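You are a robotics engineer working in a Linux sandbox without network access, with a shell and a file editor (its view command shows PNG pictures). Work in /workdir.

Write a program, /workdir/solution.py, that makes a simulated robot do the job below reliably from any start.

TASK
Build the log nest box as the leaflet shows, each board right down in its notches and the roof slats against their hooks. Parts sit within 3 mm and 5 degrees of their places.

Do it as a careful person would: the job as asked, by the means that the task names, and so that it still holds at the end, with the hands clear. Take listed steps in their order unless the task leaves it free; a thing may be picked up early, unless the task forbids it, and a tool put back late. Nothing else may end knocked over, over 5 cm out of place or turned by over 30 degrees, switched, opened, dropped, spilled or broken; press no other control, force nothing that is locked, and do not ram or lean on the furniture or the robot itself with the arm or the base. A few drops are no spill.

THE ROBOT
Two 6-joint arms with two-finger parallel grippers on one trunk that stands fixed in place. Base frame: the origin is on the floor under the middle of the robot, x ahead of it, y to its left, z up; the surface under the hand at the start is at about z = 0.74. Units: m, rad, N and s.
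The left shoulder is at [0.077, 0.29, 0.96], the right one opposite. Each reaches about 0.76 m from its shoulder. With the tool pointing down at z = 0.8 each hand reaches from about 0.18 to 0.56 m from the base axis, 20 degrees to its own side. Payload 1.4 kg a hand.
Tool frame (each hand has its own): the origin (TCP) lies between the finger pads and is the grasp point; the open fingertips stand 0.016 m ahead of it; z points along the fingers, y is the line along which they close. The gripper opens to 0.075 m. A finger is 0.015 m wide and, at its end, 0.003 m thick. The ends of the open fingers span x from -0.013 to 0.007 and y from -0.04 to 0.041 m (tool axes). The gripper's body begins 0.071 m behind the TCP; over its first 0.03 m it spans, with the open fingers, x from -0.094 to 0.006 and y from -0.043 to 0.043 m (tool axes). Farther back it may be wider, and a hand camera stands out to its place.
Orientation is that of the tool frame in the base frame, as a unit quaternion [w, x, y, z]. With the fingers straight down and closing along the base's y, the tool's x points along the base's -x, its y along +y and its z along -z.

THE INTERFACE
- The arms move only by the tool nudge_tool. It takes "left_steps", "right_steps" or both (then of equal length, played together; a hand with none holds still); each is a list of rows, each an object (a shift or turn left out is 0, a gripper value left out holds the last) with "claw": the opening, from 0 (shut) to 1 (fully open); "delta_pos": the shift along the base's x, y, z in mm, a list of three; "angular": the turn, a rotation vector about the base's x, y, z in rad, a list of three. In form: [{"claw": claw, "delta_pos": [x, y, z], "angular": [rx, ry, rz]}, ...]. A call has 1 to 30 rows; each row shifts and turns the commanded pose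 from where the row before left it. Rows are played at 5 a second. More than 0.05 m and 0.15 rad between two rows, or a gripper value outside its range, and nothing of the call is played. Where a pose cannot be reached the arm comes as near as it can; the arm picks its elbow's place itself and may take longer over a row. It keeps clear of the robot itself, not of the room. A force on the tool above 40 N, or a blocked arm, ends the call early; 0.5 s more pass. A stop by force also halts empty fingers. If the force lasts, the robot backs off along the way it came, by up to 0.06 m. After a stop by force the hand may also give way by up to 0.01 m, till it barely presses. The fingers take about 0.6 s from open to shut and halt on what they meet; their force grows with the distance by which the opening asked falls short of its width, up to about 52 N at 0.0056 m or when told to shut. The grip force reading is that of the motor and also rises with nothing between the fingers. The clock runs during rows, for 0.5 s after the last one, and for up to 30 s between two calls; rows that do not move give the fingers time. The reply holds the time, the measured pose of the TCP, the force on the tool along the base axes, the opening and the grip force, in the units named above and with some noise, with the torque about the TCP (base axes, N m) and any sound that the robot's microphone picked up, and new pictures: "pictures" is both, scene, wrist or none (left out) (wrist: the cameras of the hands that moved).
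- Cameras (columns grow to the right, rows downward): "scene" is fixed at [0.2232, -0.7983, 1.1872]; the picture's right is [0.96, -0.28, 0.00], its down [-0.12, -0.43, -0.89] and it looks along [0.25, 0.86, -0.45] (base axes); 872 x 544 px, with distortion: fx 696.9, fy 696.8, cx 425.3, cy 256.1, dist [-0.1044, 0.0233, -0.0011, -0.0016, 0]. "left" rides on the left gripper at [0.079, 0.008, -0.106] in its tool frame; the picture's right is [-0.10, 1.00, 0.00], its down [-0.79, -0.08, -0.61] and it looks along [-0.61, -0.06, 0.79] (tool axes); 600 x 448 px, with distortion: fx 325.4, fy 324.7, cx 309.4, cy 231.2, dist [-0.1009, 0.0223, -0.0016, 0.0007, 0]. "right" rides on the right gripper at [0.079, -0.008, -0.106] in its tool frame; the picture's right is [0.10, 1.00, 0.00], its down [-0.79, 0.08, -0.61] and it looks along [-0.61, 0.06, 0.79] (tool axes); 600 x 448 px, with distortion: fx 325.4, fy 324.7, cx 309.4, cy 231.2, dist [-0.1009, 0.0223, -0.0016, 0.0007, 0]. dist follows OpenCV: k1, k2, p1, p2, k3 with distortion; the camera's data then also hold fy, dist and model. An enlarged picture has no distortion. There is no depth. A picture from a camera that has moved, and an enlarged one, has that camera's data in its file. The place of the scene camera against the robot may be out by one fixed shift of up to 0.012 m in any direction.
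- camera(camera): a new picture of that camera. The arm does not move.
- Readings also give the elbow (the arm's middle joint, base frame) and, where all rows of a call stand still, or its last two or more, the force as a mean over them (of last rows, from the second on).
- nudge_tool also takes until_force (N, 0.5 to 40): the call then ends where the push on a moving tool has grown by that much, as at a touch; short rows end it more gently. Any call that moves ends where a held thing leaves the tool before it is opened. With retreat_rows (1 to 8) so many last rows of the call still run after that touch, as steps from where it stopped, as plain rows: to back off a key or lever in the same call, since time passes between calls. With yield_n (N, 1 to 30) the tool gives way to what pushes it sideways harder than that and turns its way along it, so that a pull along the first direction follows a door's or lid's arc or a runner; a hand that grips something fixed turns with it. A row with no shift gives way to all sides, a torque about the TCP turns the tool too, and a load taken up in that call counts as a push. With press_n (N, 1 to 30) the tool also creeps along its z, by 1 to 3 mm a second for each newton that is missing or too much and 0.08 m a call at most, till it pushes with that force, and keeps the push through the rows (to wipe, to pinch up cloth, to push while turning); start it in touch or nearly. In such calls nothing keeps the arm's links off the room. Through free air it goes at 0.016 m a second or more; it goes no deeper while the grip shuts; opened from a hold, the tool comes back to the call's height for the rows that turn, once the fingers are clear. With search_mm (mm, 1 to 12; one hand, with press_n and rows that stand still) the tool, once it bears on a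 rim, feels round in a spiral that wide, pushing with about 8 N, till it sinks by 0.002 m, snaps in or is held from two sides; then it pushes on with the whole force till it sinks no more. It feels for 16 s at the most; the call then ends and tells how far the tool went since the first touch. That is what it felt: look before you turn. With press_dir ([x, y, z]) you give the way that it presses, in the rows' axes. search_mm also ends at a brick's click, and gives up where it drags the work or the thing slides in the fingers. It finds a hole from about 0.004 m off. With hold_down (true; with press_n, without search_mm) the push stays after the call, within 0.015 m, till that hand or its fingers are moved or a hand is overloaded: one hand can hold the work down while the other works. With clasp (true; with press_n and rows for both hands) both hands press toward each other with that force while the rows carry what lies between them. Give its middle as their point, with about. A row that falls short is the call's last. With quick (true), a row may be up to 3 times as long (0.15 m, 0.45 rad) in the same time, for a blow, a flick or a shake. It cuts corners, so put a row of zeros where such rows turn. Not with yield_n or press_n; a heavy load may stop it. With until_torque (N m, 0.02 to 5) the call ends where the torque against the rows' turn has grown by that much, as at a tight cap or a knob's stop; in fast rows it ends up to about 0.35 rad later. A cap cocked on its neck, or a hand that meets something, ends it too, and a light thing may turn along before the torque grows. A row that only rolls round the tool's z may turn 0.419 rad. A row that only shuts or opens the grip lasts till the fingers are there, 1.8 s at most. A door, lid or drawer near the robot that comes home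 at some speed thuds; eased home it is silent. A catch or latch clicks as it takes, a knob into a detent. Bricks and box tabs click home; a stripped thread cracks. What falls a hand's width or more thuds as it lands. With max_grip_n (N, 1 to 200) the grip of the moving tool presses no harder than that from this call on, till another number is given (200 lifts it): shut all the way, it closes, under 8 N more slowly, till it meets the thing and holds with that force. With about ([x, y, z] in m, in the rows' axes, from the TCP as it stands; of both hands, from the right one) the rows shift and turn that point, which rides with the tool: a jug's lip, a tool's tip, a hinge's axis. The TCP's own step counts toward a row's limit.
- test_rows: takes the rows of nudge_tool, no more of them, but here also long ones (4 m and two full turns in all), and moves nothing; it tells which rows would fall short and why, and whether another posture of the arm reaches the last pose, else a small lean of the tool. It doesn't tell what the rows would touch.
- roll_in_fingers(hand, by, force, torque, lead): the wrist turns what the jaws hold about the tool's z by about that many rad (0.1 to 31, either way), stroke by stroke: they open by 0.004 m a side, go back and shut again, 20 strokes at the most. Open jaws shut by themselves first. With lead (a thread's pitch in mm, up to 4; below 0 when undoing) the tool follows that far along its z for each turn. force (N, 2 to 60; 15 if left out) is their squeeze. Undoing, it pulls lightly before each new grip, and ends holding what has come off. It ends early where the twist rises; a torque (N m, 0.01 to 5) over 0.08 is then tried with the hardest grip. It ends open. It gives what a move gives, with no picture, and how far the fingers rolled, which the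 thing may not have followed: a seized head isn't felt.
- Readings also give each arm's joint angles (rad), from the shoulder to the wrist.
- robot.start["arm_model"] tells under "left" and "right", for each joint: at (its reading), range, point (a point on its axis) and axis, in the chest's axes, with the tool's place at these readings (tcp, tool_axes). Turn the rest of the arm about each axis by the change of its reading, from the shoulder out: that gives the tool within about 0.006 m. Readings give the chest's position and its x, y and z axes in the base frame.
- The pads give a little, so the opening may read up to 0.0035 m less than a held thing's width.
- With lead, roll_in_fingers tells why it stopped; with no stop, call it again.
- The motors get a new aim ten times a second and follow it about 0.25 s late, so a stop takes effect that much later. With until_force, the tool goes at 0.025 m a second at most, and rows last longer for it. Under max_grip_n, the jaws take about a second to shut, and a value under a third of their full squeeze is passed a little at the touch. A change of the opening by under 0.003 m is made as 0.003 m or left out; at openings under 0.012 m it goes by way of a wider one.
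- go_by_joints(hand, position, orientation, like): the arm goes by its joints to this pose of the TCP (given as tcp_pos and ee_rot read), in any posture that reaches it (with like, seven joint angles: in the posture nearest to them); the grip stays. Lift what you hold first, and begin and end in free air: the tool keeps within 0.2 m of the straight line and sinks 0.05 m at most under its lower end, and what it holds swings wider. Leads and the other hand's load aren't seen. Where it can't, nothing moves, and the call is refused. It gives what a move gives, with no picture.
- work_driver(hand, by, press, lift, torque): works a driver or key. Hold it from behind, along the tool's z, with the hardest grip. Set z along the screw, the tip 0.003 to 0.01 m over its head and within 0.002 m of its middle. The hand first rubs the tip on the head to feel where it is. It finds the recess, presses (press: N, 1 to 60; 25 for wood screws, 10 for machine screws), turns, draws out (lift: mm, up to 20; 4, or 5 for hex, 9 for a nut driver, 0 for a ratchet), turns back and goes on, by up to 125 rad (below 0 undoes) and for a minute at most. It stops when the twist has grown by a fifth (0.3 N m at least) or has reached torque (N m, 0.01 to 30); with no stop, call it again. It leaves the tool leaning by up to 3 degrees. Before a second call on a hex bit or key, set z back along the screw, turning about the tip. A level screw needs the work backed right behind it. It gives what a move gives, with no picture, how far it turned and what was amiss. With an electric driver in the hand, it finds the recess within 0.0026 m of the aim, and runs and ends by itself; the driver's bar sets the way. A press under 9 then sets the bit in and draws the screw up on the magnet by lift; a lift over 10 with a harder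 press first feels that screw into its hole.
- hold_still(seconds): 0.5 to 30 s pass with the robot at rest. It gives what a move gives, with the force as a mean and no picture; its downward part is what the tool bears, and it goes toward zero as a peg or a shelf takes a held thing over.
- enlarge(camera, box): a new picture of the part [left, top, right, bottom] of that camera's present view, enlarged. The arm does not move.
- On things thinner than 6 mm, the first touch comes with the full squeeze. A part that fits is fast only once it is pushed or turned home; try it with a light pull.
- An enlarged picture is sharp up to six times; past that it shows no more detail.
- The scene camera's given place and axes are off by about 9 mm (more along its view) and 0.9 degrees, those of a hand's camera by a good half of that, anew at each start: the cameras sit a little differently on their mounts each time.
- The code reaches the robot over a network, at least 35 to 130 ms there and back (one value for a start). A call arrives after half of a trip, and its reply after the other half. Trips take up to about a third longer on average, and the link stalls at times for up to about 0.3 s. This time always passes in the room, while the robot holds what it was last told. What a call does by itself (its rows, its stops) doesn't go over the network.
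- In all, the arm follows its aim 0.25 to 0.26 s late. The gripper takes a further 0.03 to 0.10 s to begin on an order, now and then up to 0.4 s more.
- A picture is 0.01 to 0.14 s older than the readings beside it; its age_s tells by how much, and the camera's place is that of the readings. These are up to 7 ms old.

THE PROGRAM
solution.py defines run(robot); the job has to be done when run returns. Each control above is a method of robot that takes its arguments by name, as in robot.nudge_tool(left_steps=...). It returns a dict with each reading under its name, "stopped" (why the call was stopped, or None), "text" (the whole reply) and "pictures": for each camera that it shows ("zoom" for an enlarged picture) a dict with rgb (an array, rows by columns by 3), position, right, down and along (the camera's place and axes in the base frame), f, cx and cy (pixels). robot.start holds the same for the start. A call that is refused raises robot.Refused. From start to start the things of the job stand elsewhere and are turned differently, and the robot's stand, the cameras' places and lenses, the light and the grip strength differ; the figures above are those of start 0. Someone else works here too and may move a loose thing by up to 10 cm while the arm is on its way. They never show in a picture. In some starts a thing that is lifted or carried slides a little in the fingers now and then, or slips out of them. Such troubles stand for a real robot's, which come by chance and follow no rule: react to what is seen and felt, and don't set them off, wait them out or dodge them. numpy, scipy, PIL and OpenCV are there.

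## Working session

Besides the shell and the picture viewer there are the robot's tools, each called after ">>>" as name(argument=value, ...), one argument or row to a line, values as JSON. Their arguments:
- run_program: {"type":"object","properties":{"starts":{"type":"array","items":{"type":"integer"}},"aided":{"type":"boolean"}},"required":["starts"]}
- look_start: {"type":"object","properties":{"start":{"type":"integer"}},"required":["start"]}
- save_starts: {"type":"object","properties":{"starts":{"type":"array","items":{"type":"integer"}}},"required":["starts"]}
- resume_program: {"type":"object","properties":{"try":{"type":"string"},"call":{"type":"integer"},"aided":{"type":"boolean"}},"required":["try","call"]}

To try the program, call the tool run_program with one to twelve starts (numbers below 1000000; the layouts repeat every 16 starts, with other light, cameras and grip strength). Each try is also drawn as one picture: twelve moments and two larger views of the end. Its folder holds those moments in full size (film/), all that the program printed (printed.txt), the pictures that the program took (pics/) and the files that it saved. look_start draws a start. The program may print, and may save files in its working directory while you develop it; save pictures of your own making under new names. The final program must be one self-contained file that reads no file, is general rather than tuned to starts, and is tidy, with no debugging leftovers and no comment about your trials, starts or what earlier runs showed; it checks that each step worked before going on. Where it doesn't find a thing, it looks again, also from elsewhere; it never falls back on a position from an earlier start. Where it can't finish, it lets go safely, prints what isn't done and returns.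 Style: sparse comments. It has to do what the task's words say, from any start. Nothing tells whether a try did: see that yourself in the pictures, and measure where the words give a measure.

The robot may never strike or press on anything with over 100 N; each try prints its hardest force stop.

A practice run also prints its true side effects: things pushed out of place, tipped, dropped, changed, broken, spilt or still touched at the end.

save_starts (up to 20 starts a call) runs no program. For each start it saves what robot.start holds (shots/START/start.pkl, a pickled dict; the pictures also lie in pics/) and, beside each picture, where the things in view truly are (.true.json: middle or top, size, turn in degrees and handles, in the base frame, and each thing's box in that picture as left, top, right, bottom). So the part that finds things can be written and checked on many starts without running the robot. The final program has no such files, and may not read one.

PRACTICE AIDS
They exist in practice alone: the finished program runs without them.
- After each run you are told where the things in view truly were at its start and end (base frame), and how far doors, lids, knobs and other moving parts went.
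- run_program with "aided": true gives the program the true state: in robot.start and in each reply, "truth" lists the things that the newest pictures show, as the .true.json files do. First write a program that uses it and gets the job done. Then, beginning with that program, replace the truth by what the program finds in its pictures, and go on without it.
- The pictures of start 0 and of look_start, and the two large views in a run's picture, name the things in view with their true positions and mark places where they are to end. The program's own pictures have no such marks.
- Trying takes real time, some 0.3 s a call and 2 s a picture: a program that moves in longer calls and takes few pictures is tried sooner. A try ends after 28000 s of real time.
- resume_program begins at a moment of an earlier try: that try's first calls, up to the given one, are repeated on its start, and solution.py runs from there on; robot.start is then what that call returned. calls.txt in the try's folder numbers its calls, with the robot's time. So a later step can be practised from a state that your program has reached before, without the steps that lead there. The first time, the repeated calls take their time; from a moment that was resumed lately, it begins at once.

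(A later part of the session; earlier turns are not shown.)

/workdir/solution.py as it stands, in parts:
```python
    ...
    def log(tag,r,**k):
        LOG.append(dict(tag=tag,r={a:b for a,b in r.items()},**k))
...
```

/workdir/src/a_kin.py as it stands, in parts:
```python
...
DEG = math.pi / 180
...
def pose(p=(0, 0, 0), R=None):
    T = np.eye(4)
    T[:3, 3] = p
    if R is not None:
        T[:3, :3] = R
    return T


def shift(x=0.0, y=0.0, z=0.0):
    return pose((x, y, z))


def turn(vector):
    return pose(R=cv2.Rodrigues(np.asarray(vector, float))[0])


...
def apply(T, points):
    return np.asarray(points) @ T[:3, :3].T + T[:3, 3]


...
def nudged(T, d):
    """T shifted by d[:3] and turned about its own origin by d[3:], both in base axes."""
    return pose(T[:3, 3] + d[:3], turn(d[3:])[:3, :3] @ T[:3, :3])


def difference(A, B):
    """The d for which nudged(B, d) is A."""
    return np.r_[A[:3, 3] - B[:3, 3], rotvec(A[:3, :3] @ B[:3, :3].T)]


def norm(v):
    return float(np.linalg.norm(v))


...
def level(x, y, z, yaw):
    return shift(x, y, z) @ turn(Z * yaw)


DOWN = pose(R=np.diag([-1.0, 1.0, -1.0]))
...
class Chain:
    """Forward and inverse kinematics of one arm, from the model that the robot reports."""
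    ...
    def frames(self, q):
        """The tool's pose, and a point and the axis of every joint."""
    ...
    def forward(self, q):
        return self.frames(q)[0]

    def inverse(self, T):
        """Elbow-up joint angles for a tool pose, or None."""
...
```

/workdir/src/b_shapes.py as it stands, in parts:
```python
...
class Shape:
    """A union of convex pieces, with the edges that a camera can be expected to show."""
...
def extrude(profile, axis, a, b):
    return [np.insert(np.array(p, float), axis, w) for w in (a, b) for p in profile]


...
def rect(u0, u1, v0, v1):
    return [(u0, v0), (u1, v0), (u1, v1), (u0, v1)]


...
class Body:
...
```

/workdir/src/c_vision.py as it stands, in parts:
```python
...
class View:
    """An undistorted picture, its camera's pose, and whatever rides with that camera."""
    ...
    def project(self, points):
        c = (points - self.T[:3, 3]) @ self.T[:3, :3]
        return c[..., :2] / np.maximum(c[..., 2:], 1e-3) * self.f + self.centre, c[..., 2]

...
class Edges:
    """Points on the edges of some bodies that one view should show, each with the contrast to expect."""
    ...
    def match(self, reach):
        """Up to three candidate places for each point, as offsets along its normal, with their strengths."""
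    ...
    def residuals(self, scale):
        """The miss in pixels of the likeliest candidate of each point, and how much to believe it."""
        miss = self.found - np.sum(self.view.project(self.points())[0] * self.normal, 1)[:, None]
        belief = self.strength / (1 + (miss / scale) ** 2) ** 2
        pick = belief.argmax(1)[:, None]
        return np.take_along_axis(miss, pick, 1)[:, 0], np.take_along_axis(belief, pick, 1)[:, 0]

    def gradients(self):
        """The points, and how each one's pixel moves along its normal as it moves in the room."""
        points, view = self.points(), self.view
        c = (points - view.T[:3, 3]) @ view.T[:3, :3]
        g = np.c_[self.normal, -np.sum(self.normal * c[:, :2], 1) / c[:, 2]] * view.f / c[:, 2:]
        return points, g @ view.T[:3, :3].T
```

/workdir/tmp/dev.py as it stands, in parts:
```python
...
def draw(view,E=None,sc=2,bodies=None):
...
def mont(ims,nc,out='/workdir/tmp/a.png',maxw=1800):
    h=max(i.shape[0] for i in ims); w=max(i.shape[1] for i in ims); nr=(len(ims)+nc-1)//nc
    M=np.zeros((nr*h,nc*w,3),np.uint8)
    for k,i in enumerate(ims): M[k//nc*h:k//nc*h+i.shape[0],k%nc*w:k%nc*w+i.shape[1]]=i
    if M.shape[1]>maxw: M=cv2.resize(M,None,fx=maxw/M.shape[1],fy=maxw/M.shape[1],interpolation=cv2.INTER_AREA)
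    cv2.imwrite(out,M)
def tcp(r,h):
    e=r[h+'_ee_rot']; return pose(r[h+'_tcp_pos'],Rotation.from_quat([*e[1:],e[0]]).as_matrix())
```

View /workdir/tmp/a.png

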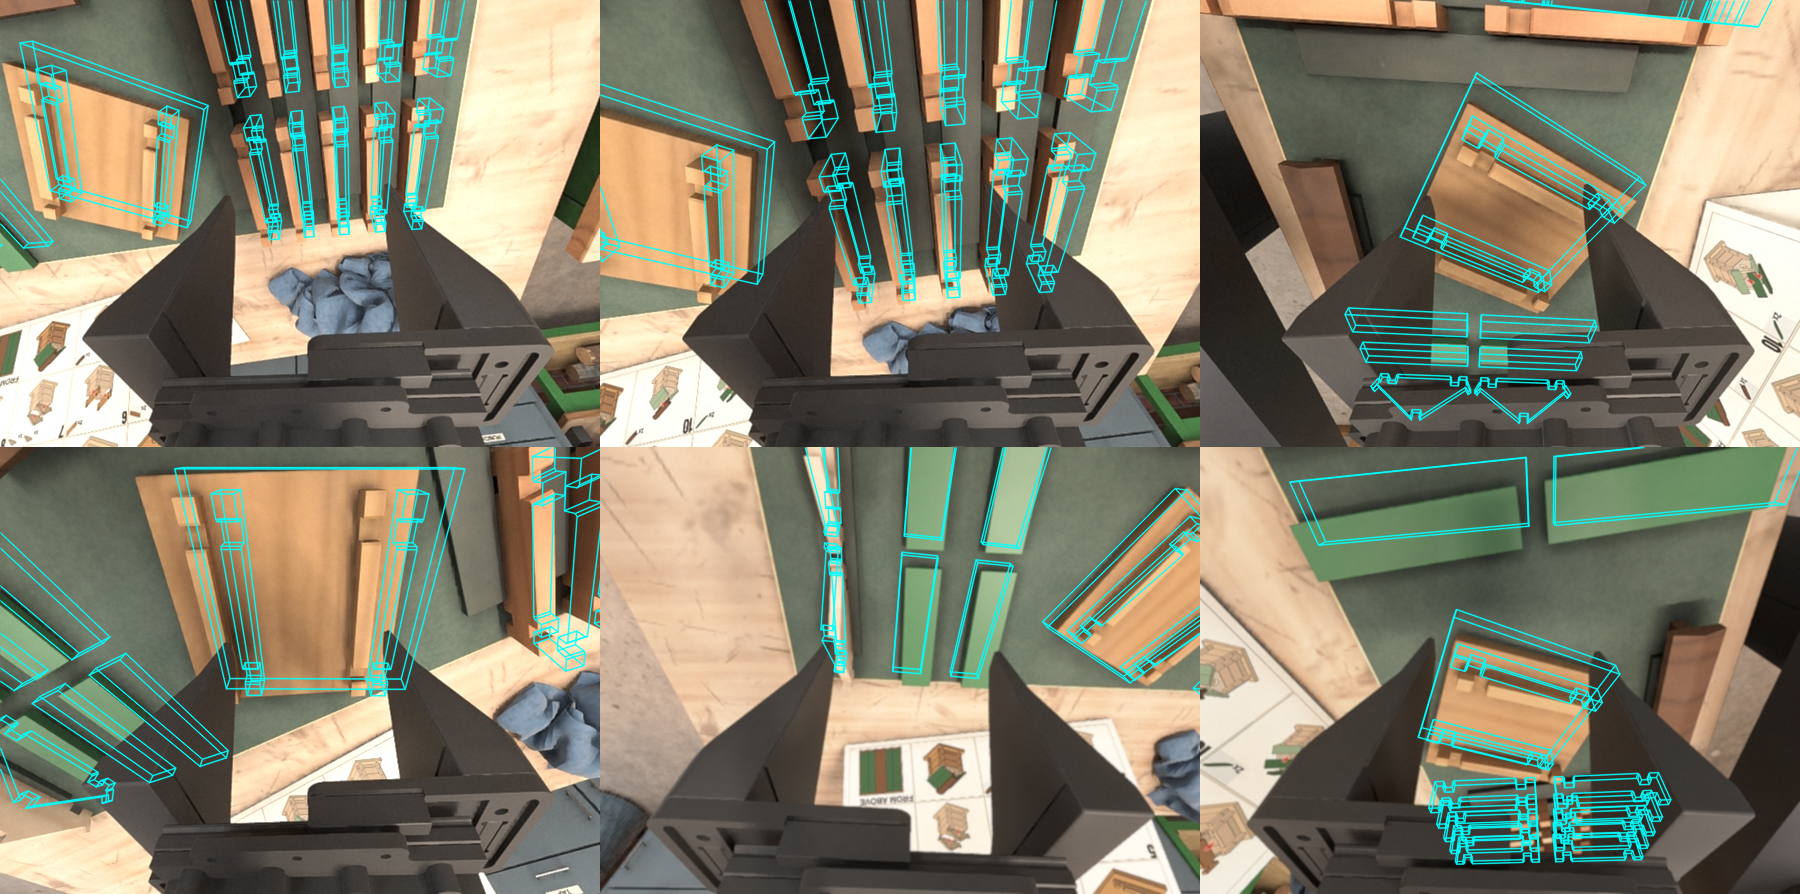

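```bash
cd /workdir; cat >> src/c_vision.py <<'E'

    def scores(self, pixels):
        """For each row of trial pixels (one for every point), how much like these edges the picture is there."""
        maps, (w, h) = self.view.edge_maps(), self.view.size // 2
        parts = np.c_[self.contrast.mean(1), 2 * (self.contrast[:, 0] - self.contrast[:, 1])]
        channel = np.abs(parts).argmax(1)
        toward = self.normal * np.sign(parts[np.arange(len(parts)), channel])[:, None]
        layer = channel * 12 + np.round(np.arctan2(toward[:, 1], toward[:, 0]) / (30 * DEG)).astype(int) % 12
        at = (pixels * 0.5 + 0.25).astype(np.int32)
        return maps[layer, at[..., 1].clip(0, h - 1), at[..., 0].clip(0, w - 1)] @ self.weight / (self.weight.sum() + 3)


def edge_maps(self):
    if getattr(self, "maps", None) is None:
        small = cv2.GaussianBlur(cv2.resize(self.tone, None, fx=0.5, fy=0.5, interpolation=cv2.INTER_AREA), (0, 0), 0.5)
        maps = []
        for plane in (small.mean(2), 2 * (small[..., 0] - small[..., 1])):
            gx, gy = (cv2.Sobel(plane, cv2.CV_32F, *d, scale=0.125) for d in ((1, 0), (0, 1)))
            size = np.hypot(gx, gy) + 1e-6
            for a in np.arange(12) * 30 * DEG:
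                facing = np.clip((gx * math.cos(a) + gy * math.sin(a)) / size, 0, 1) ** 6
                maps.append(cv2.GaussianBlur(facing * size / (size + 0.06), (0, 0), 0.8))
        self.maps = np.array(maps)
        self.maps[:, [0, -1]] = self.maps[:, :, [0, -1]] = 0
    return self.maps


View.edge_maps = edge_maps


def solve(views, bodies, others, priors, stages=((10, 4.0), (5, 2.0), (3, 1.0))):
    """Moves the views and bodies named in priors ({thing: (pose, information)}) to fit the pictures."""
    slot = {thing: 6 * k for k, thing in enumerate(priors)}
    n = 6 * len(slot)
    for reach, scale in stages:
        sets = [e for e in (Edges(v, bodies, others) for v in views) if len(e.owner)]
        for e in sets:
            e.match(reach)
        for step in range(5):
            H, g = np.zeros((n, n)), np.zeros(n)
            for thing, (T, information) in priors.items():
                s = slice(slot[thing], slot[thing] + 6)
                H[s, s] += information
                g[s] += information @ difference(T, thing.T)
            for e in sets:
                miss, belief = e.residuals(scale * max(1.0, 2.0 - 0.5 * step))
                points, slope = e.gradients()
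                J = np.zeros((len(miss), n))
                for k, thing in [(-1, e.view)] + list(enumerate(bodies)):
                    if thing in slot:
                        rows, sign = (slice(None), -1) if k < 0 else (e.owner == k, 1)
                        lever = points[rows] - thing.T[:3, 3]
                        J[rows, slot[thing]:slot[thing] + 6] = sign * np.c_[slope[rows], np.cross(lever, slope[rows])]
                w = belief * e.weight / (1.5 * scale) ** 2
                H += J.T @ (J * w[:, None])
                g += J.T @ (miss * w)
            d = np.linalg.solve(H, g)
            for thing, k in slot.items():
                thing.T = nudged(thing.T, d[k:k + 6])
    return sets, H


def spread(mm, degrees):
    """The information matrix of a pose known to so many millimetres and degrees."""
    return np.diag(np.r_[np.ones(3) * mm * MM, np.ones(3) * degrees * DEG] ** -2.0)


def agreement(e):
    e.match(3)
    return float(e.residuals(1.5)[1] @ e.weight / (e.weight.sum() + 3))
E
cat > tmp/t3.py <<'E'
exec(open('/workdir/tmp/dev.py').read())
L=[l for l in pickle.load(open('runs/004_start0/log.pkl','rb')) if l['tag']=='pic']
B=[Body(FLOOR,level(.393,.032,.75,-26*DEG))]+[Body(BOARD,level(x,y+.045*k,.7698,0)) for x,y in((.27,.191),(.442,.19)) for k in range(5)]+[Body(GABLE,level(.272,-.329,.75,0)),Body(GABLE,level(.44,-.33,.75,0))]+[Body(SLAT,level(x,y,.754,0)) for x,y in((.271,-.159),(.441,-.16),(.271,-.239),(.441,-.24))]
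def finger(s):
    pts=[(8,0,17),(-10,0,17),(8,4,17),(-10,4,17),(10,0,-62),(-95,0,-62),(10,32,-62),(-95,32,-62)]
    return Shape('f',(60,57,55),[[(x,s*(y+36),z) for x,y,z in pts]],[])
G=[finger(1),finger(-1),Shape('b',(60,57,55),[extrude(rect(-100,10,-50,50),2,-110,-58)],[])]
ims=[];V=[]
s0=pickle.load(open('shots/0/start.pkl','rb'))
for i,l in enumerate(L):
    t=time.time()
    v=View(l['pic']);h=l['h']; Tt=tcp(l['r'],h); mount=inv(Tt)@v.T
    def ride(): v.riders=[Body(g,v.T@inv(mount)) for g in G]
    ride()
    e=Edges(v,B,[],10); P=e.points()
    px=v.project(P)[0]
    sh=np.array(list(itertools.product(np.arange(-48,49,3),repeat=2)))
    res=[]
    T0=v.T.copy()
    for roll in np.arange(-6,7,2)*DEG:
      for dz in (-.012,0,.012):
        v.T=T0@turn(Z*roll)@shift(z=dz); px=v.project(P)[0]
        # rotation flow
        c=(px-v.centre)/v.f
        fx=np.c_[1+c[:,0]**2,c[:,0]*c[:,1]];fy=np.c_[c[:,0]*c[:,1],1+c[:,1]**2]
        s=e.scores(px+sh[:,:1,None]*fx+sh[:,1:,None]*fy); k=s.argmax()
        res.append((s[k],v.T@turn([sh[k,1]/v.f,-sh[k,0]/v.f,0])))
    res.sort(key=lambda a:-a[0]); out=[]
    t1=time.time()
    for s,T in res[:3]:
        v.T=T;ride()
        for _ in range(2):
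            sets,H=solve([v],B,[],{v:(T0,spread(15,5))});ride()
        out.append((agreement(Edges(v,B,[])),v.T))
    a,v.T=max(out,key=lambda a:a[0]);ride()
    d=difference(v.T@inv(mount),Tt)
    print(i,h,'%.2f %.2f'%(res[0][0],a),d[:3]*1000,d[3:]/DEG,np.array(l['r'][h+'_joint angles'])[Chain.JOINTS],'%.1f %.1f'%(t1-t,time.time()-t1))
    V.append((h,l['r'],v.read,v.T,a))
    if i in (0,1,5,6,11,16): ims.append(draw(v,Edges(v,B,[])))
pickle.dump(V,open('tmp/cal0.pkl','wb'))
mont(ims,3)
E
python3 tmp/t3.py
```

```text
0 left 0.49 0.78 [6.8  4.36 2.02] [ 3.4   2.81 -1.99] [0.14 0.29 1.53 1.32 1.57 0.15] 0.2 0.3
1 left 0.45 0.74 [6.1  5.37 2.51] [ 3.53  3.16 -1.99] [0.14 0.36 1.84 0.94 1.57 0.15] 0.2 0.4
2 left 0.51 0.80 [ 3.06  1.7  -0.45] [ 3.76  3.28 -0.93] [0.14 0.38 1.81 0.61 1.62 0.13] 0.1 0.3
3 left 0.40 0.76 [5.9  2.   3.46] [ 4.04  3.23 -2.05] [ 0.12  0.11  2.17  0.86  1.57 -0.75] 0.2 0.4
4 left 0.44 0.76 [ 5.17  9.34 -0.09] [ 3.7   2.32 -1.75] [0.22 0.36 1.84 0.93 1.57 0.74] 0.2 0.4
5 left 0.47 0.68 [9.13 4.82 1.04] [ 5.79  1.65 -1.96] [ 0.63  0.57  1.48  1.09  1.57 -0.76] 0.1 0.3
6 left 0.30 0.65 [ 9.79 10.3  -1.9 ] [ 4.95  0.77 -1.77] [0.66 0.81 1.16 1.17 1.57 0.31] 0.1 0.3
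7 left 0.47 0.79 [ 5.68  7.14 -6.4 ] [ 5.07  1.04 -1.85] [0.52 0.69 1.18 1.21 1.14 0.18] 0.1 0.3
8 left 0.35 0.69 [ 9.13  8.5  -2.18] [ 4.9   0.66 -1.81] [0.67 0.8  0.9  1.44 1.58 0.31] 0.1 0.3
9 left 0.35 0.69 [ 9.33  8.4  -2.08] [ 4.93  0.59 -1.78] [0.67 0.81 0.88 1.46 1.58 0.31] 0.1 0.4
10 left 0.35 0.76 [ 3.55  8.04 -4.89] [ 4.56  1.62 -1.22] [0.41 0.48 1.6  0.73 1.54 0.57] 0.1 0.3
11 right 0.46 0.74 [ 2.84 -3.4  -4.05] [-0.12  3.99 -3.28] [0.15 0.29 1.53 1.32 1.57 0.15] 0.1 0.2
12 right 0.42 0.71 [ 3.97 -3.76 -4.06] [-0.09  4.19 -3.33] [0.15 0.36 1.84 0.95 1.57 0.14] 0.1 0.2
13 right 0.40 0.76 [ 4.27 -3.65 -9.14] [ 1.19  4.56 -2.77] [0.14 0.38 1.82 0.6  1.61 0.13] 0.1 0.2
14 right 0.41 0.68 [ 3.2  -0.   -5.22] [-0.06  4.15 -3.47] [ 0.12  0.11  2.17  0.86  1.57 -0.75] 0.1 0.3
15 right 0.39 0.73 [ 4.48 -8.41 -5.03] [-0.3   4.19 -3.48] [0.22 0.36 1.85 0.93 1.57 0.74] 0.1 0.3
16 right 0.48 0.74 [ 2.68 -9.6  -4.82] [-2.32  3.18 -3.67] [ 0.64  0.57  1.49  1.08  1.57 -0.76] 0.1 0.2
17 right 0.31 0.64 [  7.63 -12.52  -4.51] [-2.72  3.72 -3.36] [0.67 0.8  1.18 1.16 1.57 0.31] 0.1 0.3
18 right 0.34 0.64 [ 10.28 -14.62  -3.79] [-2.39  2.87 -3.39] [0.76 0.93 0.79 1.47 1.83 0.43] 0.1 0.3
19 right 0.45 0.74 [ 4.65 -5.28 -3.67] [-2.67  5.8  -2.4 ] [0.47 0.68 1.33 1.05 1.   0.15] 0.1 0.4
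20 right 0.45 0.63 [  6.15 -11.62  -1.43] [-3.73  1.66 -3.37] [ 0.8   0.92  1.02  1.47  1.45 -0.18] 0.1 0.2
21 right 0.43 0.67 [ 4.29 -7.13 -4.03] [-2.31  4.65 -3.02] [0.49 0.59 1.66 0.85 1.38 0.01] 0.1 0.3
```

View /workdir/tmp/a.png

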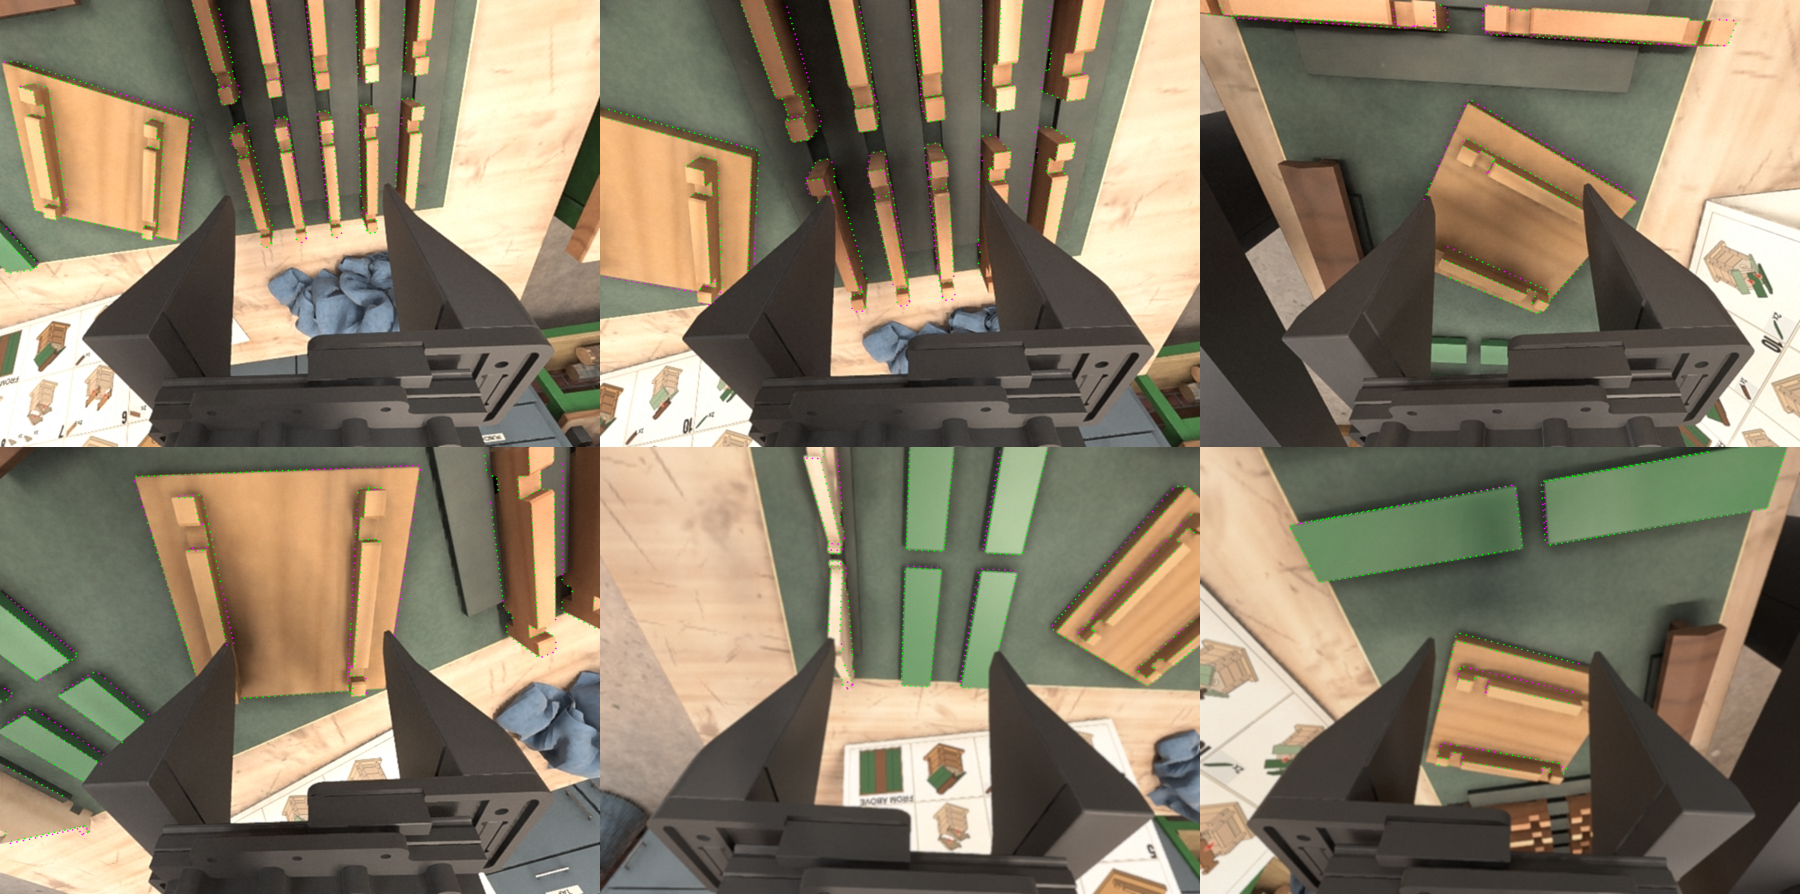

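```bash
cd /workdir; cat > tmp/t4.py <<'E'
exec(open('/workdir/tmp/dev.py').read())
from scipy.optimize import least_squares
V=pickle.load(open('tmp/cal0.pkl','rb'))
s0=pickle.load(open('shots/0/start.pkl','rb'))
for h in ('left','right'):
    c=Chain(s0['arm_model'][h],[0,0,.96])
    D=[v for v in V if v[0]==h]
    mounts=[inv(tcp(v[1],h))@v[2] for v in D]
    M=nudged(mounts[0],np.mean([difference(m,mounts[0]) for m in mounts],0))
    Q=[c.inverse(v[2]@inv(M)) for v in D]
    def torque(q):
        T,P,A=c.frames(q)
        com=[(P[1]+P[2])/2,(P[2]+P[3])/2,P[4],apply(T,[-.04,0,-.12])]; m=[1.3,.9,.45,1.0]
        first=[0,0,1,2,3,3]
        return np.array([sum(np.cross(cm-P[j],[0,0,-9.8*mm])@A[j] for cm,mm in list(zip(com,m))[first[j]:]) for j in range(6)])
    TQ=[torque(q) for q in Q]
    for name,npar in (('mount',6),('off',12),('off+tau',18),('off+tau+base',24)):
        def f(x):
            x=np.r_[x,np.zeros(24-len(x))];r=[]
            for q,t,v in zip(Q,TQ,D):
                T=nudged(np.eye(4),x[18:24])@c.forward(q+x[6:12]+x[12:18]*t)@nudged(M,x[:6])
                d=difference(v[3]@inv(M),T@inv(M)); r.append(d/np.r_[[.0007]*3,[.003]*3])
            return np.r_[np.ravel(r),x[:3]/.005,x[3:6]/.01,x[6:12]/.05,x[12:18]/.02,x[18:24]/.02]
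        s=least_squares(f,np.zeros(npar));r=s.fun[:6*len(D)].reshape(-1,6)*np.r_[[.7]*3,[.003/DEG]*3]
        print(h,name,'rms',np.sqrt((r**2).mean(0)),'mount',s.x[:3]*1000,s.x[3:6]/DEG,'off',s.x[6:12]/DEG,'k',s.x[12:18]/DEG,s.x[18:]*1000)
        if name=='off+tau': print(r)
E
python3 tmp/t4.py
```

```text
left mount rms [2.53 3.72 2.44 1.25 1.95 0.34] mount [-9.88  4.27 -3.81] [-3.24  2.89  1.8 ] off [] k [] []
left off rms [2.23 3.03 1.37 0.33 0.28 0.15] mount [-6.2  -0.05 -5.68] [0.45 0.5  0.04] off [ 0.43  2.97 -2.93  3.13  3.76 -1.39] k [] []
left off+tau rms [2.17 3.03 1.07 0.32 0.3  0.15] mount [-5.87 -0.16 -5.02] [0.47 0.53 0.05] off [ 0.42  3.47 -3.51  3.21  3.75 -1.39] k [ 0.   -0.05  0.07  0.39  1.63  0.01] []
[[ 0.29 -3.77 -0.63 -0.31 -0.38 -0.07]
 [-0.35 -2.78  0.7  -0.17  0.   -0.06]
 [-0.26 -5.91  0.68 -0.25 -0.12 -0.18]
 [ 0.24 -2.6  -2.99 -0.13 -0.3  -0.11]
 [-1.05 -1.24  0.07 -0.01 -0.23  0.18]
 [ 4.47  3.02 -0.18  0.54  0.74 -0.  ]
 [ 3.13  4.06  0.84  0.36  0.    0.13]
 [-1.46 -0.24  0.95  0.5   0.26 -0.07]
 [ 2.61  2.18  0.43  0.31 -0.09  0.1 ]
 [ 2.79  2.12  0.52  0.36 -0.16  0.17]
 [-1.96 -0.85 -0.53  0.01 -0.2  -0.34]]
left off+tau+base rms [0.73 0.68 0.36 0.13 0.21 0.13] mount [-4.33  2.7  -1.48] [ 0.84  0.19 -0.07] off [ 0.85  0.03  1.59  3.    3.21 -0.44] k [-0.    0.05 -0.19  0.94  1.11  0.14] [ 32.02   8.41  -6.42   9.38 -18.43 -11.39]
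right mount rms [3.77 5.31 2.53 1.4  1.02 0.62] mount [-8.06 -2.64 -0.68] [-0.01  3.82  3.56] off [] k [] []
right off rms [2.31 3.13 2.21 0.46 0.52 0.23] mount [-6.35 -0.02  5.71] [0.26 0.84 0.08] off [-1.63  2.3  -3.53  4.68 -0.45  1.74] k [] []
right off+tau rms [2.23 3.15 1.14 0.48 0.53 0.23] mount [-5.39  0.15  5.71] [0.29 0.74 0.07] off [-1.66  3.95 -5.81  4.87 -0.5   1.71] k [ 0.   -0.15  0.4   0.15  0.81 -0.55] []
[[ 1.63  3.74 -0.87  0.21 -0.67  0.17]
 [ 0.6   3.07 -0.32  0.23 -0.31  0.12]
 [ 0.29  5.9  -0.97  0.9  -0.14  0.48]
 [ 2.06  2.06 -2.55  0.65 -0.14 -0.05]
 [-0.04  0.76 -0.69 -0.09 -0.33 -0.01]
 [ 1.03 -3.36  0.88  0.14  0.14 -0.24]
 [ 1.96 -2.75  0.93 -0.52  0.19  0.11]
 [ 5.17 -1.1   1.17 -0.33 -0.05  0.24]
 [-2.11 -0.49  0.54 -0.54  1.14  0.35]
 [ 2.89 -4.64  1.1  -0.62 -0.87 -0.04]
 [-1.65 -1.99  1.03 -0.37  0.53  0.26]]
right off+tau+base rms [0.58 0.34 0.38 0.09 0.27 0.15] mount [-5.03 -1.31  8.18] [0.19 0.3  0.18] off [-0.27 -0.39  0.19  3.85 -0.76  3.38] k [-0.    0.04  0.11  1.13  1.26  0.1 ] [ 31.99  -2.76  -1.42   2.49 -14.87   8.63]
```

```bash
cd /workdir; python3 - <<'E'
s=open('tmp/t4.py').read()
s=s.replace("    for name,npar in","""    q0=np.array(s0[h+'_joint angles'])[c.JOINTS]
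    S=[];st=np.zeros(6)
    for q in Q:
        st=np.clip(st+(q-q0)/.008,-1,1);S.append(st);q0=q
    for name,npar in""")
s=s.replace("(('mount',6),('off',12),('off+tau',18),('off+tau+base',24))","(('off+tau',24),)")
s=s.replace("for q,t,v in zip(Q,TQ,D)","for q,t,v,sg in zip(Q,TQ,D,S)").replace("nudged(np.eye(4),x[18:24])@c.forward(q+","c.forward(q+x[18:24]*sg+")
s=s.replace("s.x[18:]*1000)","s.x[18:]/DEG)").replace("print(r)","print(np.c_[r,S,TQ])")
open('tmp/t4.py','w').write(s)
E
python3 tmp/t4.py
```

```text
left off+tau rms [0.89 1.63 1.19 0.29 0.32 0.23] mount [-5.2   0.58 -7.42] [0.4  0.5  0.03] off [ 0.49  3.93 -2.93  2.76  3.7  -1.34] k [ 0.   -0.07 -0.03  0.51  2.11 -0.24] [-0.42  0.01  0.06  0.11 -0.06 -0.23]
[[-0.08 -1.17 -0.98 -0.3  -0.38  0.13 -1.    1.   -1.    1.    0.89 -1.    0.    7.05  4.84  0.14  0.01 -0.  ]
 [-0.05 -0.46  1.01 -0.15  0.05  0.13 -0.94  1.    1.   -1.    0.87 -0.91  0.    7.22  4.49  0.14  0.01 -0.  ]
 [ 0.11 -2.55  0.48 -0.1   0.05  0.05 -1.    1.   -1.   -1.    1.   -1.    0.    7.87  5.01  0.64 -0.01 -0.  ]
 [ 0.34 -1.26 -3.19 -0.2  -0.42  0.1  -1.   -1.    1.    1.   -1.   -1.    0.    5.16  4.33  0.14 -0.03 -0.  ]
 [-1.07 -3.49 -0.2  -0.12 -0.31 -0.01  1.    1.   -1.    1.   -1.    1.    0.    7.22  4.49  0.15  0.03 -0.  ]
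 [ 2.21  1.06 -0.3   0.57  0.8  -0.64  1.    1.   -1.    1.   -0.23 -1.    0.    8.92  4.71  0.15 -0.03  0.  ]
 [ 1.24  1.53  0.71  0.31  0.05 -0.06  1.    1.   -1.    1.   -0.61  1.    0.   10.39  4.79  0.15  0.01 -0.  ]
 [ 0.15  1.04  1.48  0.27  0.21  0.13 -1.   -1.    0.57  1.   -1.   -1.    0.    9.87  4.93  0.23  0.2  -0.02]
 [ 0.58  0.14  0.29  0.34 -0.11 -0.09  1.    1.   -1.    1.    1.    1.    0.   10.39  4.81  0.14  0.01  0.  ]
 [ 0.75  0.17  0.4   0.39 -0.16 -0.14  1.    1.   -1.    1.    0.87  0.46  0.   10.43  4.79  0.12  0.01  0.  ]
 [ 0.12  1.67 -0.23 -0.1  -0.09  0.28 -1.   -1.    1.   -1.   -1.    1.    0.    8.75  5.13  0.61  0.04 -0.01]]
right off+tau rms [1.32 1.76 1.22 0.46 0.47 0.3 ] mount [-4.52  0.37  3.38] [0.31 0.65 0.06] off [-1.69  4.67 -5.13  4.78 -0.52  1.62] k [-0.   -0.19  0.26 -0.92  1.69 -0.52] [-0.4  -0.19 -0.2  -0.34  0.09 -0.29]
[[-0.26  1.15 -0.36  0.29 -0.59 -0.03 -1.   -1.    1.    0.6   0.71 -1.    0.    7.04  4.84  0.14  0.    0.  ]
 [ 1.5   0.83 -2.09  0.33 -0.44 -0.08 -1.    1.    1.   -1.    0.71 -1.    0.    7.21  4.49  0.14  0.    0.  ]
 [ 1.65  3.05 -0.95  0.92 -0.04  0.31 -1.    1.   -1.   -1.    1.   -1.    0.    7.84  5.    0.64 -0.01 -0.  ]
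 [ 0.69  0.16 -2.08  0.49 -0.1  -0.23 -1.   -1.    1.    1.   -1.   -1.    0.    5.18  4.33  0.14 -0.03 -0.  ]
 [-0.7   2.42 -0.56 -0.13 -0.2   0.02  1.    1.   -1.    1.   -0.71  1.    0.    7.19  4.49  0.16  0.03 -0.  ]
 [-0.66 -1.17  0.88 -0.09  0.27  0.39  1.    1.   -1.    1.   -0.46 -1.    0.    8.89  4.71  0.15 -0.03  0.  ]
 [-0.2  -0.94  0.64 -0.75  0.41  0.14  1.    1.   -1.    1.   -0.71  1.    0.   10.36  4.78  0.15  0.01 -0.  ]
 [ 3.28  0.27  0.86 -0.43  0.04  0.27  1.    1.   -1.    1.    1.    1.    0.   10.99  4.74  0.07 -0.1   0.01]
 [-0.53 -1.37  1.38 -0.25  0.86  0.17 -1.   -1.    1.   -1.   -1.   -1.    0.    9.72  4.85  0.25  0.25 -0.02]
 [ 1.17 -1.9   0.28 -0.38 -0.89  0.54  1.    1.   -1.    1.    1.   -1.    0.   10.57  4.41 -0.26  0.05 -0.01]
 [ 0.66 -3.03  1.57 -0.25  0.23 -0.49 -1.   -1.    1.   -1.   -1.    1.    0.    8.76  4.46  0.2   0.09 -0.01]]
```

```bash
cd /workdir; cat > tmp/t5.py <<'E'
exec(open('/workdir/tmp/dev.py').read())
from scipy.optimize import least_squares
V=pickle.load(open('tmp/cal0.pkl','rb'))
s0=pickle.load(open('shots/0/start.pkl','rb'))
for h in ('left','right'):
    c=Chain(s0['arm_model'][h],[0,0,.96])
    D=[v for v in V if v[0]==h]
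    mounts=[inv(tcp(v[1],h))@v[2] for v in D]
    M=nudged(mounts[0],np.mean([difference(m,mounts[0]) for m in mounts],0))
    Q=[c.inverse(v[2]@inv(M)) for v in D]
    def torque(q):
        T,P,A=c.frames(q)
        com=[(P[1]+P[2])/2,(P[2]+P[3])/2,P[4],apply(T,[-.04,0,-.12])]; m=[1.3,.9,.45,1.0]
        first=[0,0,1,2,3,3]
        return np.array([sum(np.cross(cm-P[j],[0,0,-9.8*mm])@A[j] for cm,mm in list(zip(com,m))[first[j]:]) for j in range(6)])
    TQ=[torque(q) for q in Q]; qm=np.mean(Q,0)
    q0=np.array(s0[h+'_joint angles'])[c.JOINTS]
    S=[];st=np.zeros(6)
    for q in Q:
        st=np.clip(st+(q-q0)/.008,-1,1);S.append(st);q0=q
    G=dict(mount=(0,[.005]*3+[.01]*3),off=(1,[.05]*6),tau=(2,[.02]*6),back=(3,[.01]*6),gain=(4,[.03]*6),baset=(5,[.01]*3+[1e-6]*3),baser=(6,[1e-6]*3+[.02]*3))
    for use in (['gain'],['baset'],['baser'],['tau','gain'],['tau','baset'],['tau','baser'],['tau','back','gain'],['tau','back','baset']):
        use=['mount','off']+use
        def f(y):
            x=np.zeros((7,6))
            for k,u in enumerate(use): x[G[u][0]]=y[6*k:6*k+6]*G[u][1]
            r=[]
            for q,t,v,sg in zip(Q,TQ,D,S):
                T=pose(c.point[0])@nudged(np.eye(4),x[5]+x[6])@pose(-c.point[0])@c.forward(q+x[1]+x[2]*t+x[3]*sg+x[4]*(q-qm))@nudged(M,x[0])
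                d=difference(v[3]@inv(M),T@inv(M)); r.append(d/np.r_[[.0007]*3,[.003]*3])
            f.x=x
            return np.r_[np.ravel(r),y]
        s=least_squares(f,np.zeros(6*len(use)));r=s.fun[:6*len(D)].reshape(-1,6)*np.r_[[.7]*3,[.003/DEG]*3]
        print(h,use[2:],'cost %.0f'%s.cost,'rms',np.sqrt((r**2).mean(0)))
        if len(use)==5:
            for u in use: print('     ',u,f.x[G[u][0]]*1000)
E
python3 tmp/t5.py
```

```text
left ['gain'] cost 112 rms [1.37 1.1  1.08 0.3  0.29 0.37]
left ['baset'] cost 78 rms [0.94 1.25 1.17 0.28 0.24 0.17]
left ['baser'] cost 212 rms [2.23 2.91 1.46 0.22 0.32 0.15]
left ['tau', 'gain'] cost 109 rms [1.28 1.17 1.05 0.29 0.29 0.38]
left ['tau', 'baset'] cost 49 rms [0.82 0.79 0.7  0.18 0.24 0.17]
left ['tau', 'baser'] cost 190 rms [2.06 2.83 0.93 0.2  0.37 0.1 ]
left ['tau', 'back', 'gain'] cost 77 rms [0.69 0.89 1.11 0.27 0.29 0.27]
      mount [-5.83  1.08 -6.18 10.18  8.89  0.12]
      off [ 11.45  51.07 -31.97  49.2   68.49 -21.63]
      tau [ 0.    0.41 -4.42 19.2   8.91  2.73]
      back [-4.43  0.55  1.2   0.87 -0.33 -7.69]
      gain [-19.85  -9.44   0.45   8.11 -14.57  10.95]
left ['tau', 'back', 'baset'] cost 34 rms [0.52 0.55 0.74 0.19 0.18 0.1 ]
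      mount [-4.46  2.47 -3.75 15.06  2.53 -1.08]
      off [ 25.98 -19.99  24.22  60.53  71.74  -7.55]
      tau [-0.    2.7  -5.91 14.31 24.96  1.63]
      back [-3.13  1.41  1.12  0.07 -0.92 -0.61]
      baset [14.83 -1.44 -5.39  0.   -0.   -0.  ]
right ['gain'] cost 185 rms [1.29 1.48 1.22 0.49 0.48 0.41]
right ['baset'] cost 65 rms [0.94 0.58 0.61 0.25 0.37 0.17]
right ['baser'] cost 277 rms [2.15 3.11 1.5  0.33 0.51 0.28]
right ['tau', 'gain'] cost 184 rms [1.27 1.43 1.27 0.49 0.47 0.41]
right ['tau', 'baset'] cost 44 rms [0.57 0.37 0.33 0.2  0.31 0.17]
right ['tau', 'baser'] cost 262 rms [2.18 2.9  1.16 0.32 0.57 0.23]
right ['tau', 'back', 'gain'] cost 149 rms [1.1  1.2  1.14 0.47 0.42 0.37]
      mount [-5.53  0.08  4.06  2.5  12.11  1.33]
      off [-27.24  37.35 -40.25  80.8   -5.52  29.79]
      tau [-0.    1.19 -4.84 -5.49  7.42 -4.22]
      back [-3.4  -2.34 -2.58 -5.32  1.61 -6.01]
      gain [-18.9  -37.52 -11.22  -3.46  -9.21   4.2 ]
right ['tau', 'back', 'baset'] cost 38 rms [0.59 0.27 0.31 0.22 0.28 0.11]
      mount [-4.91 -1.26  6.46  3.78  5.11  3.17]
      off [  4.45 -22.15   5.13  69.42 -10.21  59.77]
      tau [-0.    1.25  0.52 18.89 24.7   1.05]
      back [-2.17  0.33  0.83  0.18  0.52 -1.48]
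      baset [19.59 -4.99 -2.96  0.   -0.    0.  ]
```

```bash
cd /workdir
cat > tmp/exp2.py <<'E'

import pickle
def tcp(r,h):
    e=r[h+'_ee_rot']; return pose(r[h+'_tcp_pos'],Rotation.from_quat([*e[1:],e[0]]).as_matrix())
def run(robot):
    LOG=[]
    C={h:Chain(robot.start['arm_model'][h],robot.start['chest position']) for h in ('left','right')}
    cmd={h:tcp(robot.start,h) for h in C}
    last={}
    def play(h,Ts,claw=None,tag='move',**kw):
        rows=[]
        for T in Ts:
            d=difference(T,cmd[h]); cmd[h]=T
            rows.append(dict(delta_pos=list(d[:3]*1000),angular=list(d[3:])))
            if claw is not None: rows[-1]['claw']=claw
        r=robot.nudge_tool(**{h+'_steps':rows},**kw); last['r']=r
        LOG.append(dict(tag=tag,h=h,cmd=cmd[h],r=r,path=Ts))
        e=difference(tcp(r,h),cmd[h])
        if norm(e[:3])>.012 or r['stopped']: print(h,'short',e,r['stopped'],r['text'][:300]); cmd[h]=tcp(r,h)
        return r
    def go(h,T,**kw):
        d=difference(T,cmd[h]); n=int(max(norm(d[:3])/.04,norm(d[3:])/.13))+1
        return play(h,[nudged(cmd[h],d*(k+1)/n) for k in range(n)],**kw)
    def pic(h,box=(0,0,600,448),tag='pic'):
        r=robot.enlarge(camera=h,box=list(box))
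        LOG.append(dict(tag=tag,h=h,r=last['r'],pic=r['pictures']['zoom']))
    def tool(x,y,z,yaw=0,pitch=0,roll=0): return level(x,y,z,yaw*DEG)@DOWN@turn(Y*pitch*DEG)@turn(X*roll*DEG)
    go('right',tool(.33,-.5,.86,-20)); go('left',tool(.33,.5,.88,20))
    for h in C:
        for claw in (1,.6,.3,0.16,0):
            play(h,[cmd[h]],claw=claw); pic(h,tag='finger'); 
            if claw in (1,.16): pic(h,(190,150,430,329),tag='fingerz')
        play(h,[cmd[h]],claw=1)
    go('right',tool(.25,-.12,.85,90,-25)); pic('right'); pic('right',(150,0,450,224))
    go('right',tool(.25,-.35,.9,0))
    go('left',tool(.27,.05,.9,-80,-10)); pic('left'); pic('left',(150,0,450,224))
    go('left',tool(.33,.03,.88,-10,10)); pic('left')
    h='left';c=C[h]
    T0=tool(.36,.05,.86,-30); go(h,T0)
    q0=c.inverse(T0); rng=np.random.default_rng(0)
    for k in range(40):
        play(h,[c.forward(q0+rng.uniform(-1,1,6)*(.012 if k<25 else .025))],tag='rand')
    for k in range(10):
        q=q0+rng.uniform(-1,1,6)*.01
        play(h,[c.forward(q+a*np.ones(6)) for a in (.02,-.016,.012,-.009,.006,-.003,0)],tag='dith1')
    for k in range(10):
        q=q0+rng.uniform(-1,1,6)*.01
        play(h,[c.forward(q+a*np.ones(6)) for a in (.012,.012,-.009,-.009,.006,.006,-.004,-.004,0)],tag='dith2')
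        if k<3: LOG.append(dict(tag='hold',h=h,cmd=cmd[h],r=robot.hold_still(seconds=2)))
    pickle.dump(LOG,open('log.pkl','wb'))
E
cat src/a_kin.py tmp/exp2.py > solution.py
```

```text
(no output)
```

>>> run_program(
  starts=[0],
)

```text
start 0: the program ran to its end; ended at 115 s after 101 calls; force stops 0; side effects: none; picture: runs/005_start0/film.png
truly, at the start (base frame, m): nest box floor middle [0.393, 0.032, 0.767], turned -26.0 degrees; notched wall board middle [0.27, 0.191, 0.77], turned 0.0 degrees; notched wall board middle [0.442, 0.19, 0.77], turned 0.0 degrees; notched wall board middle [0.27, 0.236, 0.77], turned 0.0 degrees; notched wall board middle [0.442, 0.235, 0.77], turned 0.0 degrees; notched wall board middle [0.27, 0.281, 0.77], turned 0.0 degrees; notched wall board middle [0.442, 0.28, 0.77], turned 0.0 degrees; notched wall board middle [0.27, 0.326, 0.77], turned 0.0 degrees; notched wall board middle [0.442, 0.325, 0.77], turned 0.0 degrees; notched wall board middle [0.27, 0.371, 0.77], turned 0.0 degrees; notched wall board middle [0.442, 0.37, 0.77], turned 0.0 degrees; entrance gable middle [0.272, -0.329, 0.781], turned 0.0 degrees; plain gable middle [0.44, -0.33, 0.781], turned 0.0 degrees; green roof slat middle [0.271, -0.159, 0.757], turned -90.0 degrees; green roof slat middle [0.441, -0.16, 0.757], turned -90.0 degrees; green roof slat middle [0.271, -0.239, 0.757], turned -90.0 degrees
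truly, at the end (base frame, m): nest box floor middle [0.393, 0.032, 0.767], turned -26.0 degrees; notched wall board middle [0.27, 0.191, 0.77], turned 0.0 degrees; notched wall board middle [0.442, 0.19, 0.77], turned 0.0 degrees; notched wall board middle [0.27, 0.236, 0.77], turned 0.0 degrees; notched wall board middle [0.442, 0.235, 0.77], turned 0.0 degrees; notched wall board middle [0.27, 0.281, 0.77], turned 0.0 degrees; notched wall board middle [0.442, 0.28, 0.77], turned 0.0 degrees; notched wall board middle [0.27, 0.326, 0.77], turned 0.0 degrees; notched wall board middle [0.442, 0.325, 0.77], turned 0.0 degrees; notched wall board middle [0.27, 0.371, 0.77], turned 0.0 degrees; notched wall board middle [0.442, 0.37, 0.77], turned 0.0 degrees; entrance gable middle [0.272, -0.329, 0.781], turned 0.0 degrees; plain gable middle [0.44, -0.33, 0.781], turned 0.0 degrees; green roof slat middle [0.271, -0.159, 0.757], turned -90.0 degrees; green roof slat middle [0.441, -0.16, 0.757], turned -90.0 degrees; green roof slat middle [0.271, -0.239, 0.757], turned -90.0 degrees
```

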